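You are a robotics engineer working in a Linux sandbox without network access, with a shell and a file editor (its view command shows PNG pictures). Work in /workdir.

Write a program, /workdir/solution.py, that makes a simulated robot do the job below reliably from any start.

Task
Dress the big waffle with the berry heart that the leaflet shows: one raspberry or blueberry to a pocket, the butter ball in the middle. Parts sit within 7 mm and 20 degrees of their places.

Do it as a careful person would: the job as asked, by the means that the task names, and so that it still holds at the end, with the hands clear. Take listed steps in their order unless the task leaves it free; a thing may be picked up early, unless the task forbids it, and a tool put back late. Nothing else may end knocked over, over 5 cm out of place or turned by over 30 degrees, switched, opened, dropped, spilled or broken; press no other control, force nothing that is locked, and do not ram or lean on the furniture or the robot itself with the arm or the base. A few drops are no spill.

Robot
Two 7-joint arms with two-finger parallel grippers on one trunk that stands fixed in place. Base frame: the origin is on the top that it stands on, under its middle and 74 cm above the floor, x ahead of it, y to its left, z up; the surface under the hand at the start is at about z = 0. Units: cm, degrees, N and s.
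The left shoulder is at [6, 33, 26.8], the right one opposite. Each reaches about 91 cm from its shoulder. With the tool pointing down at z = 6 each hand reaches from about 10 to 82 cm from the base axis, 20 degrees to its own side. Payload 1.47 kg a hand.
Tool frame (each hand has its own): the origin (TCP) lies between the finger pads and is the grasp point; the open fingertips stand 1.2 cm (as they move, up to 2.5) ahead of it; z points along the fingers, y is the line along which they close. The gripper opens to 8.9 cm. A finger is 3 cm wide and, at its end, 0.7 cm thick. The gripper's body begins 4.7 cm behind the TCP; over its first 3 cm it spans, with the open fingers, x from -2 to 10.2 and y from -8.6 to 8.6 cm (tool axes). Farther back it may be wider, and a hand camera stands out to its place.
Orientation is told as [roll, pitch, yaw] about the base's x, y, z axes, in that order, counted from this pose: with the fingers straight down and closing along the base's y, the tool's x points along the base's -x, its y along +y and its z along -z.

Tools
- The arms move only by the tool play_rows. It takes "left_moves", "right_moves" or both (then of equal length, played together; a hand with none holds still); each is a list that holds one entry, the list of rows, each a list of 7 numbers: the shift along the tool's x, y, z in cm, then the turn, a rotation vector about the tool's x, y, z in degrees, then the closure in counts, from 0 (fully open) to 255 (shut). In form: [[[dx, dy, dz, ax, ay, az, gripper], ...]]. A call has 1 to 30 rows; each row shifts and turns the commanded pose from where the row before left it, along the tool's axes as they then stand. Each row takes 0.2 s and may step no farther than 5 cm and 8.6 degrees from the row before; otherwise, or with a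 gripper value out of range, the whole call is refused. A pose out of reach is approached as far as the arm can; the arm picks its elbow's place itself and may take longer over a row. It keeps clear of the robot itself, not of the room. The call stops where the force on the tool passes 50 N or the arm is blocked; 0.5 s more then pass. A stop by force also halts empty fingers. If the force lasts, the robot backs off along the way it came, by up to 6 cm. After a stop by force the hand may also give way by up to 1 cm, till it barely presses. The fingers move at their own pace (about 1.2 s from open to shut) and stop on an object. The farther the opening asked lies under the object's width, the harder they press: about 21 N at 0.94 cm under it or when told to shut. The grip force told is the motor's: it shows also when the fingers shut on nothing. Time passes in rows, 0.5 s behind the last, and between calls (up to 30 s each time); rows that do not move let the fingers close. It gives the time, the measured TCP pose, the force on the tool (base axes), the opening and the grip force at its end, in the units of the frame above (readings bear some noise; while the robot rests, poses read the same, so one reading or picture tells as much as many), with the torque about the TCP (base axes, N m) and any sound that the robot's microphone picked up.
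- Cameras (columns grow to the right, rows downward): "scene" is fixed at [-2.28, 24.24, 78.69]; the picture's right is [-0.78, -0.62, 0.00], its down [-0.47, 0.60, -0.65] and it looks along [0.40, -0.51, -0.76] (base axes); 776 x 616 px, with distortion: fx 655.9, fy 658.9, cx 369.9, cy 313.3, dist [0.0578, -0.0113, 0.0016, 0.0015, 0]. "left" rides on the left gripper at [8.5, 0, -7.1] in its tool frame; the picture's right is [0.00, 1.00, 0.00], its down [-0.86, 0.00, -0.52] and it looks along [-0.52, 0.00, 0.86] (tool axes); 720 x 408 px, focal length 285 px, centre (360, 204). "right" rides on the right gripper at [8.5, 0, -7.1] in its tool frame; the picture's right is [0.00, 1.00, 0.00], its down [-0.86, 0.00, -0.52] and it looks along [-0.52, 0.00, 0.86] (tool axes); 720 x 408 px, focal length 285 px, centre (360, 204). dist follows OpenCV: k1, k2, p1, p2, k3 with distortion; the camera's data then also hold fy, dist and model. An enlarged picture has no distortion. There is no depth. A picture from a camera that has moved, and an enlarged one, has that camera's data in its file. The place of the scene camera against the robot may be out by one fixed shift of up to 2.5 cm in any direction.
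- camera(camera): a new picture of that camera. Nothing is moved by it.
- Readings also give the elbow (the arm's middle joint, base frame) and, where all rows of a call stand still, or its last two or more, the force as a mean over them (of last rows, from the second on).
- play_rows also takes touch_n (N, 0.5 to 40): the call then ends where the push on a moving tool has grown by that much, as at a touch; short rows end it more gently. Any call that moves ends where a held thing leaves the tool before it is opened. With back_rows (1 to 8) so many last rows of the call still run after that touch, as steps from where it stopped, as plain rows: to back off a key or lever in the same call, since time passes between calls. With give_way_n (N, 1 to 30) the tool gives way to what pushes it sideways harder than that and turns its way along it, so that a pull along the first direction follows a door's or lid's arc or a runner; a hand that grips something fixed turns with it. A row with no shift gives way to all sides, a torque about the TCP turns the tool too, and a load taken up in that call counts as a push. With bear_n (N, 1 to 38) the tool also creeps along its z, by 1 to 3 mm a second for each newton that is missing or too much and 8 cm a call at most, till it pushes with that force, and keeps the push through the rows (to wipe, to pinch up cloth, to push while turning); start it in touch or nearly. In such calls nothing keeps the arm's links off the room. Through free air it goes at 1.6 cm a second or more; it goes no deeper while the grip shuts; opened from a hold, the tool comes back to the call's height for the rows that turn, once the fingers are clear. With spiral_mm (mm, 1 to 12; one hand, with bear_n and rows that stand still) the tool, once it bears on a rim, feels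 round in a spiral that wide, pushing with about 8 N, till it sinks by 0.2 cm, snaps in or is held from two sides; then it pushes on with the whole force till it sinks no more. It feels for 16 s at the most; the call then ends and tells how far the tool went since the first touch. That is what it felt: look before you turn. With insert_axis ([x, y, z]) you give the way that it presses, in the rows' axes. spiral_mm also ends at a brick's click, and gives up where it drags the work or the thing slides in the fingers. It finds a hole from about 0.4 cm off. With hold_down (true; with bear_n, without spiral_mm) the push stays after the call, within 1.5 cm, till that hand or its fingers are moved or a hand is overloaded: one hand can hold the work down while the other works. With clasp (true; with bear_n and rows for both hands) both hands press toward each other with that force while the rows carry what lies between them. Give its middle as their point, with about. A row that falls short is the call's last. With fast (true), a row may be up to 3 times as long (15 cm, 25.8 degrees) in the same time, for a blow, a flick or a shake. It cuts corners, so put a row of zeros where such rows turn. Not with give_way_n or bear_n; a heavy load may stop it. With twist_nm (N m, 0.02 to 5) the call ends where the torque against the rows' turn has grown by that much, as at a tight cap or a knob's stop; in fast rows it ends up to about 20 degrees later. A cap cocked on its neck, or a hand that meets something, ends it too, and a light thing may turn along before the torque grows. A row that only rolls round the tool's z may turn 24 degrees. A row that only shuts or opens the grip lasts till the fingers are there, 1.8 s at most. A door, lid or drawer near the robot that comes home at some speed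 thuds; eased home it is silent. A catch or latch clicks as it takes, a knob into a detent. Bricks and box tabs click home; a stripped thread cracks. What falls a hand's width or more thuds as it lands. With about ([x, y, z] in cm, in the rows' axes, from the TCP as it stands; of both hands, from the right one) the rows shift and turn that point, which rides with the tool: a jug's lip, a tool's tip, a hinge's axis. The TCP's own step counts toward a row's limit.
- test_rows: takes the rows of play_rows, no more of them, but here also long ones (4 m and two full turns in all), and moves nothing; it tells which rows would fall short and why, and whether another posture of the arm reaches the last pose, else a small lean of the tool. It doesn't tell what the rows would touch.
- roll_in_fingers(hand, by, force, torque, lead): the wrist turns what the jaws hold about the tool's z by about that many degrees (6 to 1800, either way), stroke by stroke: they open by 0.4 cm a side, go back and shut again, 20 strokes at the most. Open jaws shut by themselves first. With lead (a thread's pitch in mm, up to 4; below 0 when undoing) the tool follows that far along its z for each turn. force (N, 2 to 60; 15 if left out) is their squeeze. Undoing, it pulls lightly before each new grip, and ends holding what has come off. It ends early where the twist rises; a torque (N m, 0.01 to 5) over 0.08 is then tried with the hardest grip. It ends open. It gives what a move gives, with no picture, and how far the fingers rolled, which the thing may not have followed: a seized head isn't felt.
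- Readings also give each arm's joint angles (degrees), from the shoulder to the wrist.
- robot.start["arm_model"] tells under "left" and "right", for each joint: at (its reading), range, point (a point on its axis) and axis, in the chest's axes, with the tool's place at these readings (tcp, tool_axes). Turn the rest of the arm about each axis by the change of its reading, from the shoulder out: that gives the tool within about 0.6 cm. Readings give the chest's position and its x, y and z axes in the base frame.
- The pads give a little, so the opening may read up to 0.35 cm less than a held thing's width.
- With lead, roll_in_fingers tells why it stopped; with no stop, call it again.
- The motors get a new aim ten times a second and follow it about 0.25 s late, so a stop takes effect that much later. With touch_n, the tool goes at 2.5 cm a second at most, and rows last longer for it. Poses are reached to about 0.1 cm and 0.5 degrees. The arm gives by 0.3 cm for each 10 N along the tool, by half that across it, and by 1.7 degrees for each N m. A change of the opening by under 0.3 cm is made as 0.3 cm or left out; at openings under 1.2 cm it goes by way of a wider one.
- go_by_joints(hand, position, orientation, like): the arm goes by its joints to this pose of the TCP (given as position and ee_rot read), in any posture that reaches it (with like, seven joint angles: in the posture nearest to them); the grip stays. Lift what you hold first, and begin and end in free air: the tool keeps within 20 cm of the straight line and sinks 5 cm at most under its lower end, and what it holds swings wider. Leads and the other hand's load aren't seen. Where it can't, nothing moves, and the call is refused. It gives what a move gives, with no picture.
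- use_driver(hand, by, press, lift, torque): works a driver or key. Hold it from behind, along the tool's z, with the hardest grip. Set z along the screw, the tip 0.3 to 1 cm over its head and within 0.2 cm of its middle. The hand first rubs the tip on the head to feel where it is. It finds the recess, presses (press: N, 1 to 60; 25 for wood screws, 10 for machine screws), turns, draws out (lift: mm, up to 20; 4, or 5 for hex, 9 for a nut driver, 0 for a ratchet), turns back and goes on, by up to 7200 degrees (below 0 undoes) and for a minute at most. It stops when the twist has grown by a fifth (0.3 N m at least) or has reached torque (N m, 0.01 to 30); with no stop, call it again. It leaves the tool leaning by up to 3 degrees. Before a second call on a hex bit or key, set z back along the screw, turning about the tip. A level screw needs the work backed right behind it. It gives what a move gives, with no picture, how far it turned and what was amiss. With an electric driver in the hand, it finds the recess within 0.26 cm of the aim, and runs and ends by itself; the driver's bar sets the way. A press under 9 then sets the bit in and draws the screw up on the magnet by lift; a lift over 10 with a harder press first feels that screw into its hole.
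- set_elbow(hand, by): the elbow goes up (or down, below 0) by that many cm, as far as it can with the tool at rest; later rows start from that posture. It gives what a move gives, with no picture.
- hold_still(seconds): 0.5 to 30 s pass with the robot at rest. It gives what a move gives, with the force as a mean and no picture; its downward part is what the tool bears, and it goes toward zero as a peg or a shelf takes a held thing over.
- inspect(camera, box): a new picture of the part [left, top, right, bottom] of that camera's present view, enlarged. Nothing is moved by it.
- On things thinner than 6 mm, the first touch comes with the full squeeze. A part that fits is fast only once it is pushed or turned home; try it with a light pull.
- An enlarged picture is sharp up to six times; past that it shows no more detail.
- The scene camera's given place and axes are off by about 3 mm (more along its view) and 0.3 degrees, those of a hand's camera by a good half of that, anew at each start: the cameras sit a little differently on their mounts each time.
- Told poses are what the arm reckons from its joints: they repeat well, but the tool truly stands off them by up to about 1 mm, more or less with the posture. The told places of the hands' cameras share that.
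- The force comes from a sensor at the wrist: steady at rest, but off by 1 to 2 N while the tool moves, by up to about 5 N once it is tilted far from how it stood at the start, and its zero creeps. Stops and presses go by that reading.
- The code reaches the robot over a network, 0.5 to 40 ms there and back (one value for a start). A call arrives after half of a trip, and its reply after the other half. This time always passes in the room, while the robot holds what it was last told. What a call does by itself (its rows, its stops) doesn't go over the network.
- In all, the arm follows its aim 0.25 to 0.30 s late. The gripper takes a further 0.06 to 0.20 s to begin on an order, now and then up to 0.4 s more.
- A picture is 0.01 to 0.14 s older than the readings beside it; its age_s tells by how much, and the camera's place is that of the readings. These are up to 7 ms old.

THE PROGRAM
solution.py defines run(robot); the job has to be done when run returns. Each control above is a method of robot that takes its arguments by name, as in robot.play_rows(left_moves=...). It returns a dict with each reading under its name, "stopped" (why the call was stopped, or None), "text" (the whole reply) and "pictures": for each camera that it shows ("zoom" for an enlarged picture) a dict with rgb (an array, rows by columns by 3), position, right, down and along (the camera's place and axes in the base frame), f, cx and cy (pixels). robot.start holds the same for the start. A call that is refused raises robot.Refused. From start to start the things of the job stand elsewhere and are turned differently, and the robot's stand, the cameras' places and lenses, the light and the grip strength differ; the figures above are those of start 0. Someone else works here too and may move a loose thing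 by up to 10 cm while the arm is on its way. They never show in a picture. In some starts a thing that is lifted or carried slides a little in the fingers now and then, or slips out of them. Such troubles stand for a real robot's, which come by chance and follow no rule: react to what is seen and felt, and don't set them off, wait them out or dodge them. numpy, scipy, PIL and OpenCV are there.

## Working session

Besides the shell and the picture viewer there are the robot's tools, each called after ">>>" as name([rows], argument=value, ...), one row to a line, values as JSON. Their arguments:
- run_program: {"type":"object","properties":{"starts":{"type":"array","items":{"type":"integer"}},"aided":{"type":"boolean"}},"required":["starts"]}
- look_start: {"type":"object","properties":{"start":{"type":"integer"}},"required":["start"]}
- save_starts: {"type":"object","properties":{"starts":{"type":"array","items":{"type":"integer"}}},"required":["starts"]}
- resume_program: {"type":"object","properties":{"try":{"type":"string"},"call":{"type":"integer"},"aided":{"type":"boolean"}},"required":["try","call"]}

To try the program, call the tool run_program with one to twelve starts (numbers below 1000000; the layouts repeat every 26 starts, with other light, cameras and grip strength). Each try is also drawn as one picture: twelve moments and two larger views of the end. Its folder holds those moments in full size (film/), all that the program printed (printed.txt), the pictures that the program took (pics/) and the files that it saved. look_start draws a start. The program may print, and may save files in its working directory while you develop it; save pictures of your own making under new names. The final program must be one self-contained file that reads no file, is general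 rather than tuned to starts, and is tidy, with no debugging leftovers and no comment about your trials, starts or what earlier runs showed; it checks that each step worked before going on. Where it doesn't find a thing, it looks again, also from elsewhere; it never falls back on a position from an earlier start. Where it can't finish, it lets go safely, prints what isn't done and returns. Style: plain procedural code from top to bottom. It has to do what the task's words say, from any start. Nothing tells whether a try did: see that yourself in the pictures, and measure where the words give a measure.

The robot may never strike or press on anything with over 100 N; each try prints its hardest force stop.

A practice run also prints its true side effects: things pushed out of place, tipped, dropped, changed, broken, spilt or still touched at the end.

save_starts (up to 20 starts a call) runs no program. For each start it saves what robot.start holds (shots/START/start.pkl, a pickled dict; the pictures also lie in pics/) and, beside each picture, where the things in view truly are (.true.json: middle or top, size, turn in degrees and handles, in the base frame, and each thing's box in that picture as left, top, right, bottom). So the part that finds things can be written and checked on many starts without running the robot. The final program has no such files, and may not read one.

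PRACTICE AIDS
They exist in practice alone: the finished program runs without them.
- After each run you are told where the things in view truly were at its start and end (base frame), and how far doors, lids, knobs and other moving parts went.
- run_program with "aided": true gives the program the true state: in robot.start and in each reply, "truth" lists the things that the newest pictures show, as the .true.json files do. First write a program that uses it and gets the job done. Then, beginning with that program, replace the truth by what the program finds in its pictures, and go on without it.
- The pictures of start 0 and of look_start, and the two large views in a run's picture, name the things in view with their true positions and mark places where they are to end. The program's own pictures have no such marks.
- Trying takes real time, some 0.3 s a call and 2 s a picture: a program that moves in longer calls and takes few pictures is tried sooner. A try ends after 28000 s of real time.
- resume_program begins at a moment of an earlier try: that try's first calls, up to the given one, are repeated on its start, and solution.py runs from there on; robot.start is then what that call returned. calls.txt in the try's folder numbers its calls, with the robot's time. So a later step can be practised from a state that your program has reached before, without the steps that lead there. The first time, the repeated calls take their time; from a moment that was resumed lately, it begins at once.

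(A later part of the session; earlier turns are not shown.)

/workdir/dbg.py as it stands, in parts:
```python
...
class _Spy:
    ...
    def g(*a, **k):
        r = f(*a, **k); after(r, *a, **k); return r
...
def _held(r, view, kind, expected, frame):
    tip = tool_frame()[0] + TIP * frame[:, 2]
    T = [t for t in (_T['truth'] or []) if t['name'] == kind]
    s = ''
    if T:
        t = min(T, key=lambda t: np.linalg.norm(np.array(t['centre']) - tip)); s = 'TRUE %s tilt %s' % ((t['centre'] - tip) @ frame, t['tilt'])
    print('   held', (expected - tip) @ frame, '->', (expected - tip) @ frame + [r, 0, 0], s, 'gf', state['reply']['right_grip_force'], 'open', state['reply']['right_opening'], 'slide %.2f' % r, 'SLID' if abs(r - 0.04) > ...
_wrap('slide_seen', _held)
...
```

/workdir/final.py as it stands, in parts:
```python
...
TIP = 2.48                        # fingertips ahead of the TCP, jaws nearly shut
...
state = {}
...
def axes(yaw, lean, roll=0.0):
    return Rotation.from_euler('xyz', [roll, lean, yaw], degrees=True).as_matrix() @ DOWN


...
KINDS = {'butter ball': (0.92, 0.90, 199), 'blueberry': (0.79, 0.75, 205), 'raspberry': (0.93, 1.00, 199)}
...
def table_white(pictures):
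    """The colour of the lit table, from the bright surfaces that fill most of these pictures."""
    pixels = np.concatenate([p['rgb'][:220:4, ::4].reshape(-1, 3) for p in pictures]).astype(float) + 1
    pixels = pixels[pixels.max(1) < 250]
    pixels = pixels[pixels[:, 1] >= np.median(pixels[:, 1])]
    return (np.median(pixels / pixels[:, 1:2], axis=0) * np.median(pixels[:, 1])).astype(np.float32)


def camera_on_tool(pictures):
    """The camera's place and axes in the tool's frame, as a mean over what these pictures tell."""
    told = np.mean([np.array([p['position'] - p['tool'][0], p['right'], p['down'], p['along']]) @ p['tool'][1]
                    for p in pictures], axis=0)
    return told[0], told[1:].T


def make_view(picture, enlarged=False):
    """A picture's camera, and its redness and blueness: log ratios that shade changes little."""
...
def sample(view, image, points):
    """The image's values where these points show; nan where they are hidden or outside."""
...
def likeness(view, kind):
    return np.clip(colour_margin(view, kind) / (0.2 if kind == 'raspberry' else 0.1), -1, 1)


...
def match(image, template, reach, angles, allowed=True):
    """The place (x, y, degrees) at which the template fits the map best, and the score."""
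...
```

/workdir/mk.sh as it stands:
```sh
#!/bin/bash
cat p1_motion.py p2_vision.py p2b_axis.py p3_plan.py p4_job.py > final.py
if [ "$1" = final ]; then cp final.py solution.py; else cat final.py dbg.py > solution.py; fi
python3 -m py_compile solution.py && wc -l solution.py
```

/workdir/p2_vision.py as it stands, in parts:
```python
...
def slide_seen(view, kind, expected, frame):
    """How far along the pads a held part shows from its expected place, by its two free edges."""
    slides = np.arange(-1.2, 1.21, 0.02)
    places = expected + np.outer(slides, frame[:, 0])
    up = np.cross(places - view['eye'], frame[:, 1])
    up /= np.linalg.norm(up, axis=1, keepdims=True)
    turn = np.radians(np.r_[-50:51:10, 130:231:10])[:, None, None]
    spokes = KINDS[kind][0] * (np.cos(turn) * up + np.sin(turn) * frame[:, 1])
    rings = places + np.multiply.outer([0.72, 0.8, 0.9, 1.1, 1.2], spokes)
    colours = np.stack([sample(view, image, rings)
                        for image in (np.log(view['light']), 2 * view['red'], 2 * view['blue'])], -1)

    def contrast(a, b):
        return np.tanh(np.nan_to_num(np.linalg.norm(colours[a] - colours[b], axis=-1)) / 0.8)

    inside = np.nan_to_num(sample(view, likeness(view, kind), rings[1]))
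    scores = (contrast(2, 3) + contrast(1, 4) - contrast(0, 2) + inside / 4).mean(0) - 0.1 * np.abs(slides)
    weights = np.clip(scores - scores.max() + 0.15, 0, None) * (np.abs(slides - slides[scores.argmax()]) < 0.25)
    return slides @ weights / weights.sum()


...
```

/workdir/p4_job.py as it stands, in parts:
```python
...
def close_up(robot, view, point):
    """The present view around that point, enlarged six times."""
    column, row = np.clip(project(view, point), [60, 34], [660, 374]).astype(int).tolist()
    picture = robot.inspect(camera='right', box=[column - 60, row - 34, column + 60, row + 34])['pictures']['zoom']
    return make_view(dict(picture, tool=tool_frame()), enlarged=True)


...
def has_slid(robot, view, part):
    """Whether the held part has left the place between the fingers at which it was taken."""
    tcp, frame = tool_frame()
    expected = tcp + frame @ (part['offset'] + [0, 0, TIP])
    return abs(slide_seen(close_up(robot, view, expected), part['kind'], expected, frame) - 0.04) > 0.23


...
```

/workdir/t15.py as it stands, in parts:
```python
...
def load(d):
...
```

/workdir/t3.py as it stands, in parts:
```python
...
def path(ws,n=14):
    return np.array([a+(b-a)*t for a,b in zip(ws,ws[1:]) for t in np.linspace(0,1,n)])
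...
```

```bash
cd /workdir && grep -n "pinpoint blue\|PICK blue" runs/049_start209/log.txt | cut -c1-150; ls runs/049_start209/pics | grep png | tr '\n' ' '; cat mont.py
```

```text
11:   pinpoint blueberry [ 12.12 -11.97   0.75] -> [ 12.19 -11.97   0.75] 
14:   pinpoint blueberry [ 12.19 -11.97   0.75] -> None 
15:t=94 PICK blueberry [ 12.19 -11.97   0.75] -> False None gf 0.1 open 2.95 tests 6
17:   pinpoint blueberry [ 25.06 -20.86   0.75] -> [ 25.11 -20.86   0.75] 
20:t=140 PICK blueberry [ 25.11 -20.86   0.75] -> True [-0.01  0.   -0.18] gf 2.7 open 1.61 tests 8
23:   pinpoint blueberry [ 30.86 -33.2    3.15] -> [ 30.88 -33.25   3.15] 
25:   pinpoint blueberry [13.75 -6.36  0.75] -> [13.75 -6.39  0.75] 
28:t=165 PICK blueberry [13.75 -6.39  0.75] -> True [ 0.68  0.   -0.26] gf 2.3 open 1.61 tests 11
31:   pinpoint blueberry [ 30.88 -38.62   3.15] -> [ 30.81 -38.79   3.15] 
33:   pinpoint blueberry [10.9  -5.4   0.75] -> [10.92 -5.4   0.75] 
36:t=191 PICK blueberry [10.92 -5.4   0.75] -> True [-0.    0.   -0.21] gf 3.0 open 1.61 tests 14
39:   pinpoint blueberry [ 33.57 -33.14   3.15] -> [ 33.57 -33.24   3.15] 
41:   pinpoint blueberry [ 34.12 -10.67   1.15] -> [ 34.05 -10.67   1.15] 
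44:t=215 PICK blueberry [ 34.05 -10.67   1.15] -> True [-0.05 -0.   -0.17] gf 3.1 open 1.61 tests 17
47:   pinpoint blueberry [ 28.8  -19.2    0.75] -> [ 28.8  -19.12   0.75] 
50:   pinpoint blueberry [ 28.8  -19.12   0.75] -> [ 28.8  -19.15   0.75] 
53:t=251 PICK blueberry [ 28.8  -19.15   0.75] -> True [ 0.05 -0.   -0.25] gf 2.2 open 1.61 tests 21
56:   pinpoint blueberry [ 33.61 -38.56   3.15] -> [ 33.66 -38.63   3.15] 
58:   pinpoint blueberry [41.82 -9.95  1.15] -> [41.8  -9.97  1.15] 
61:t=275 PICK blueberry [41.8  -9.97  1.15] -> True [ 0.    0.   -0.16] gf 2.4 open 1.56 tests 24
64:   pinpoint blueberry [ 28.24 -35.88   3.15] -> [ 28.31 -35.88   3.15] 
000_left.png 000_right.png 000_scene.png 016_right.png 019_right.png 021_right.png 023_right.png 026_right.png 028_right.png 030_right.png 033_right.png 035_right.png 039_right.png 052_right.png 053_zoom.png 060_right.png 064_right.png 086_right.png 096_right.png 098_right.png 101_right.png 103_right.png 106_right.png 108_right.png 110_right.png 112_right.png 115_right.png 120_right.png 131_right.png 132_zoom.png 139_right.png 143_right.png 154_right.png 155_zoom.png 162_right.png 165_right.png 177_right.png 178_zoom.png 184_right.png 188_right.png 200_right.png 201_zoom.png 210_right.png 213_right.png 224_right.png 225_zoom.png 232_right.png 235_right.png 246_right.png 247_zoom.png 253_right.png 261_right.png 277_right.png 306_right.png 321_right.png 322_zoom.png 329_right.png 333_right.png 344_right.png 345_zoom.png 351_right.png 354_right.png 365_right.png 366_zoom.png 372_right.png 375_right.png 386_right.png 387_zoom.png 393_right.png 397_right.png 407_right.png 408_zoom.png 414_right.png 418_right.png 428_right.png 429_zoom.png 435_right.png 439_right.png 449_right.png 450_zoom.png 456_right.png 459_right.png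 470_right.png 471_zoom.png 477_right.png 480_right.png 491_right.png 492_zoom.png 498_right.png 501_right.png 512_right.png 513_zoom.png 519_right.png 526_right.png 528_right.png 530_right.png 532_right.png 535_right.png 537_right.png 539_right.png 541_right.png 543_right.png import cv2,sys,numpy as np
def mont(files,out,cols,scale=1.0):
    ims=[cv2.imread(f) if isinstance(f,str) else f for f in files]
    h=max(i.shape[0] for i in ims); w=max(i.shape[1] for i in ims)
    rows=(len(ims)+cols-1)//cols
    M=np.zeros((rows*h,cols*w,3),np.uint8)
    for k,i in enumerate(ims):
        M[k//cols*h:k//cols*h+i.shape[0],k%cols*w:k%cols*w+i.shape[1]]=i
    if scale!=1: M=cv2.resize(M,None,fx=scale,fy=scale,interpolation=cv2.INTER_AREA)
    cv2.imwrite(out,M)
if __name__=='__main__':
    mont(sys.argv[4:],sys.argv[1],int(sys.argv[2]),float(sys.argv[3]))
```

```bash
cd /workdir && d=runs/049_start209/pics; python3 mont.py v/m.png 2 0.8 $d/200_right.png $d/201_zoom.png $d/064_right.png $d/086_right.png
```

```text
(no output)
```

View /workdir/v/m.png

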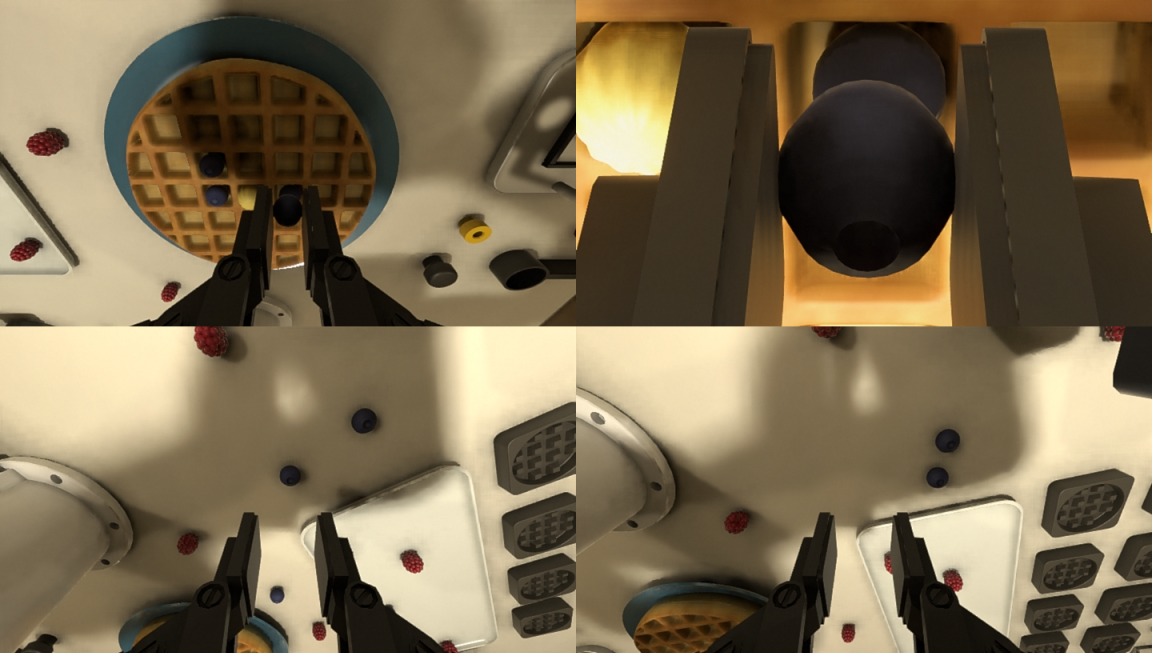

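```bash
cd /workdir && cat > t24.py <<'E'
import pickle, numpy as np, json, glob
from PIL import Image
from final import *
np.set_printoptions(suppress=True, precision=2, linewidth=220)
D = pickle.load(open('held.pkl','rb'))
def parts(view, kind, expected, frame):
    slides = np.arange(-1.2, 1.21, 0.02)
    places = expected + np.outer(slides, frame[:, 0])
    up = np.cross(places - view['eye'], frame[:, 1]); up /= np.linalg.norm(up, axis=1, keepdims=True)
    turn = np.radians(np.r_[-50:51:10, 130:231:10])[:, None, None]
    spokes = KINDS[kind][0] * (np.cos(turn) * up + np.sin(turn) * frame[:, 1])
    rings = places + np.multiply.outer([0.72, 0.8, 0.9, 1.1, 1.2], spokes)
    colours = np.stack([sample(view, image, rings) for image in (np.log(view['light']), 2 * view['red'], 2 * view['blue'])], -1)
    def contrast(a, b): return np.tanh(np.nan_to_num(np.linalg.norm(colours[a] - colours[b], axis=-1)) / 0.8)
    inside = np.nan_to_num(sample(view, likeness(view, kind), rings[1]))
    return slides, contrast(2, 3) + contrast(1, 4), contrast(0, 2), inside
d = 'runs/049_start209/pics/'
state['mount']=np.zeros(6); state['camera']=(np.zeros(3),np.eye(3))
state['white'] = table_white([{'rgb': np.array(Image.open(f).convert('RGB'))} for f in sorted(glob.glob(d + '*_right.png'))[1:10]])
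c = json.load(open(d + '201_zoom.json')); A = np.array([c['right'], c['down'], c['along']]).T
v = make_view(dict(c, rgb=np.array(Image.open(d + '201_zoom.png').convert('RGB')), tool=(np.zeros(3), np.eye(3))), True); v.update(eye=np.array(c['position']), axes=A)
ray = A @ np.array([(363 - c['cx']) / c['f'], (218 - c['cy']) / c['f'], 1]); at = v['eye'] + ray / np.linalg.norm(ray) * 12.6
frame = A @ np.array([[0, 1, 0], [-0.857, 0, -0.516], [-0.516, 0, 0.857]])
D.append(('blueberry', *parts(v, 'blueberry', at, frame)))
def est(s, scores):
    w = np.clip(scores - scores.max() + 0.15, 0, None) * (np.abs(s - s[scores.argmax()]) < 0.25)
    return s @ w / w.sum()
def cur(s,e,k,i): return est(s,(e-k+i/4).mean(0)-0.1*abs(s))
def mn(s,e,k,i):
    x=e-k+i/4; return est(s,np.minimum(x[:11].mean(0),x[11:].mean(0))-0.1*abs(s))
def both(s,e,k,i): return min((cur(s,e,k,i),mn(s,e,k,i)),key=lambda v:abs(v-0.04))
def arcs(s,e,k,i):
    x=e-k+i/4; return min((est(s,x[:11].mean(0)-0.1*abs(s)),est(s,x[11:].mean(0)-0.1*abs(s))),key=lambda v:abs(v-0.04))
def arcs2(s,e,k,i):
    x=e-k+i/4; a,b=x[:11].mean(0),x[11:].mean(0); return est(s,np.minimum(a,b)*0.7+0.3*(a+b)/2-0.1*abs(s))
for f in (cur,mn,both,arcs,arcs2):
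    print(f.__name__,'false cases',[round(f(*d[1:]),2) for d in D[-2:]])
    for shift in (0,0.3,-0.3,0.45,-0.45,0.7,-0.7):
        print('   ',shift,{kind:'%d/%d'%(sum(abs(f(s+shift,e,k,i)-0.04)>0.23 for kd,s,e,k,i in D if kd==kind),sum(d[0]==kind for d in D)) for kind in KINDS})
E
python3 t24.py
```

```text
cur false cases [np.float64(-0.03), np.float64(-0.05)]
    0 {'butter ball': '0/13', 'blueberry': '1/67', 'raspberry': '0/130'}
    0.3 {'butter ball': '13/13', 'blueberry': '29/67', 'raspberry': '128/130'}
    -0.3 {'butter ball': '10/13', 'blueberry': '65/67', 'raspberry': '83/130'}
    0.45 {'butter ball': '13/13', 'blueberry': '67/67', 'raspberry': '130/130'}
    -0.45 {'butter ball': '13/13', 'blueberry': '65/67', 'raspberry': '129/130'}
    0.7 {'butter ball': '13/13', 'blueberry': '67/67', 'raspberry': '130/130'}
    -0.7 {'butter ball': '13/13', 'blueberry': '66/67', 'raspberry': '130/130'}
mn false cases [np.float64(-0.05), np.float64(-0.09)]
    0 {'butter ball': '0/13', 'blueberry': '0/67', 'raspberry': '0/130'}
    0.3 {'butter ball': '13/13', 'blueberry': '29/67', 'raspberry': '125/130'}
    -0.3 {'butter ball': '11/13', 'blueberry': '65/67', 'raspberry': '89/130'}
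    0.45 {'butter ball': '13/13', 'blueberry': '67/67', 'raspberry': '130/130'}
    -0.45 {'butter ball': '13/13', 'blueberry': '65/67', 'raspberry': '127/130'}
    0.7 {'butter ball': '13/13', 'blueberry': '67/67', 'raspberry': '130/130'}
    -0.7 {'butter ball': '13/13', 'blueberry': '67/67', 'raspberry': '129/130'}
both false cases [np.float64(-0.03), np.float64(-0.05)]
    0 {'butter ball': '0/13', 'blueberry': '0/67', 'raspberry': '0/130'}
    0.3 {'butter ball': '13/13', 'blueberry': '26/67', 'raspberry': '125/130'}
    -0.3 {'butter ball': '9/13', 'blueberry': '65/67', 'raspberry': '79/130'}
    0.45 {'butter ball': '13/13', 'blueberry': '67/67', 'raspberry': '130/130'}
    -0.45 {'butter ball': '13/13', 'blueberry': '65/67', 'raspberry': '127/130'}
    0.7 {'butter ball': '13/13', 'blueberry': '67/67', 'raspberry': '130/130'}
    -0.7 {'butter ball': '13/13', 'blueberry': '66/67', 'raspberry': '129/130'}
arcs false cases [np.float64(0.03), np.float64(-0.01)]
    0 {'butter ball': '0/13', 'blueberry': '0/67', 'raspberry': '0/130'}
    0.3 {'butter ball': '10/13', 'blueberry': '26/67', 'raspberry': '88/130'}
    -0.3 {'butter ball': '6/13', 'blueberry': '63/67', 'raspberry': '48/130'}
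    0.45 {'butter ball': '13/13', 'blueberry': '67/67', 'raspberry': '129/130'}
    -0.45 {'butter ball': '13/13', 'blueberry': '61/67', 'raspberry': '109/130'}
    0.7 {'butter ball': '13/13', 'blueberry': '66/67', 'raspberry': '129/130'}
    -0.7 {'butter ball': '13/13', 'blueberry': '61/67', 'raspberry': '129/130'}
arcs2 false cases [np.float64(-0.04), np.float64(-0.08)]
    0 {'butter ball': '0/13', 'blueberry': '1/67', 'raspberry': '0/130'}
    0.3 {'butter ball': '13/13', 'blueberry': '30/67', 'raspberry': '125/130'}
    -0.3 {'butter ball': '11/13', 'blueberry': '65/67', 'raspberry': '88/130'}
    0.45 {'butter ball': '13/13', 'blueberry': '67/67', 'raspberry': '130/130'}
    -0.45 {'butter ball': '13/13', 'blueberry': '65/67', 'raspberry': '129/130'}
    0.7 {'butter ball': '13/13', 'blueberry': '67/67', 'raspberry': '130/130'}
    -0.7 {'butter ball': '13/13', 'blueberry': '67/67', 'raspberry': '129/130'}
```

```bash
cd /workdir && cat > replay.py <<'E'
import pickle, numpy as np, json, glob, re
from PIL import Image
import final
from final import *
np.set_printoptions(suppress=True, precision=2, linewidth=220)
def load(run):
    """pictures of a debug-wrapped run with their tool frames; sets state"""
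    L = pickle.load(open(run + '/log.pkl', 'rb'))
    files = [f for f in sorted(glob.glob(run + '/pics/*.png')) if not f.split('/')[-1].startswith('000')]
    L = [l for l in L if l[0] in ('camera', 'inspect')]
    assert len(L) == len(files), (len(L), len(files))
    P = []
    for f, (name, truth, r) in zip(files, L):
        c = json.load(open(f[:-4] + '.json'))
        roll, lean, yaw = r['right_ee_rot']
        P.append(dict({k: np.array(v) if isinstance(v, list) else v for k, v in c.items()}, file=f, name=name, truth=truth, tool=(np.array(r['right_position']), axes(yaw, lean, roll))))
    first = [dict(p, rgb=rgb(p)) for p in P[:9]]
    log = open(run + '/log.txt').read()
    state.update(white=table_white(first), camera=camera_on_tool(first), mount=np.array(re.search(r'mount \[(.*?)\]', log).group(1).split(), float))
    return P, log
def rgb(p): return np.array(Image.open(p['file']).convert('RGB'))
def view_of(p): return make_view(dict(p, rgb=rgb(p)), p['name'] == 'inspect')
def helds(run):
    P, log = load(run)
    H = []; kind = None
    for l in log.split('\n'):
        m = re.search(r'PICK (\w+( ball)?)', l)
        if m: kind = m.group(1)
        m = re.match(r'   held \[(.*?)\].*slide (\S+)', l)
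        if m: H.append((kind, np.array(m.group(1).split(), float), float(m.group(2))))
    Z = [p for p in P if p['name'] == 'inspect']
    assert len(Z) == len(H)
    for p, (kind, off, s) in zip(Z, H):
        tcp, frame = p['tool']
        yield p['file'], view_of(p), kind, tcp + frame @ (off + [0, 0, TIP]), frame, s
E
cat > t25.py <<'E'
from replay import *
import sys
src=open('t24.py').read(); exec(src[src.index('def parts'):src.index("d = 'runs")]); exec(src[src.index('def est'):src.index("for f in (cur")])
for run in sys.argv[1:]:
    for f, v, kind, e, frame, s in helds(run):
        d=parts(v,kind,e,frame); r=[g(*d) for g in (cur,mn,both,arcs)]
        if max(abs(np.array(r)-0.04))>0.17: print(f,kind,s,np.array(r))
E
python3 t25.py runs/048_start194 runs/049_start209
```

```text
runs/049_start209/pics/201_zoom.png blueberry 0.46 [ 0.46  0.43  0.43 -0.05]
runs/049_start209/pics/492_zoom.png raspberry 0.2 [0.2  0.22 0.2  0.18]
```

```bash
cd /workdir && python3 - <<'E'
def sub(f, a, b):
    s = open(f).read(); assert s.count(a) == 1, (f, a, s.count(a)); open(f, 'w').write(s.replace(a, b))
sub('p2_vision.py', '''    """How far along the pads a held part shows from its expected place, by its two free edges."""
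''', '''    """How far along the pads a held part shows from its expected place: the less of what its two free edges tell."""
''')
sub('p2_vision.py', """    scores = (contrast(2, 3) + contrast(1, 4) - contrast(0, 2) + inside / 4).mean(0) - 0.1 * np.abs(slides)
    weights = np.clip(scores - scores.max() + 0.15, 0, None) * (np.abs(slides - slides[scores.argmax()]) < 0.25)
    return slides @ weights / weights.sum()
""", """    told = []
    for edge in np.split(contrast(2, 3) + contrast(1, 4) - contrast(0, 2) + inside / 4, 2):
        scores = edge.mean(0) - 0.1 * np.abs(slides)
        weights = np.clip(scores - scores.max() + 0.15, 0, None) * (np.abs(slides - slides[scores.argmax()]) < 0.25)
        told.append(abs(slides @ weights / weights.sum() - 0.04))
    return min(told)
""")
sub('p4_job.py', "return abs(slide_seen(close_up(robot, view, expected), part['kind'], expected, frame) - 0.04) > 0.23", "return slide_seen(close_up(robot, view, expected), part['kind'], expected, frame) > 0.21")
sub('dbg.py', "'SLID' if abs(r - 0.04) > 0.23 else ''", "'SLID' if r > 0.21 else ''")
E
./mk.sh; python3 - <<'E'
import sys; sys.path.insert(0,'/workdir')
import os; os.chdir('/workdir')
from replay import *
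for run in ('runs/048_start194','runs/049_start209'):
    print([round(float(slide_seen(v,kind,e,frame)),2) for f,v,kind,e,frame,s in helds(run)])
E
```

```text
1121 solution.py
[0.04, 0.0, 0.08, 0.02, 0.04, 0.02, 0.03, 0.06, 0.01, 0.04, 0.09, 0.01, 0.03, 0.03, 0.02, 0.06, 0.0]
[0.02, 0.0, 0.16, 0.01, 0.09, 0.03, 0.0, 0.0, 0.02, 0.03, 0.02, 0.02, 0.04, 0.02, 0.13, 0.14, 0.06]
```

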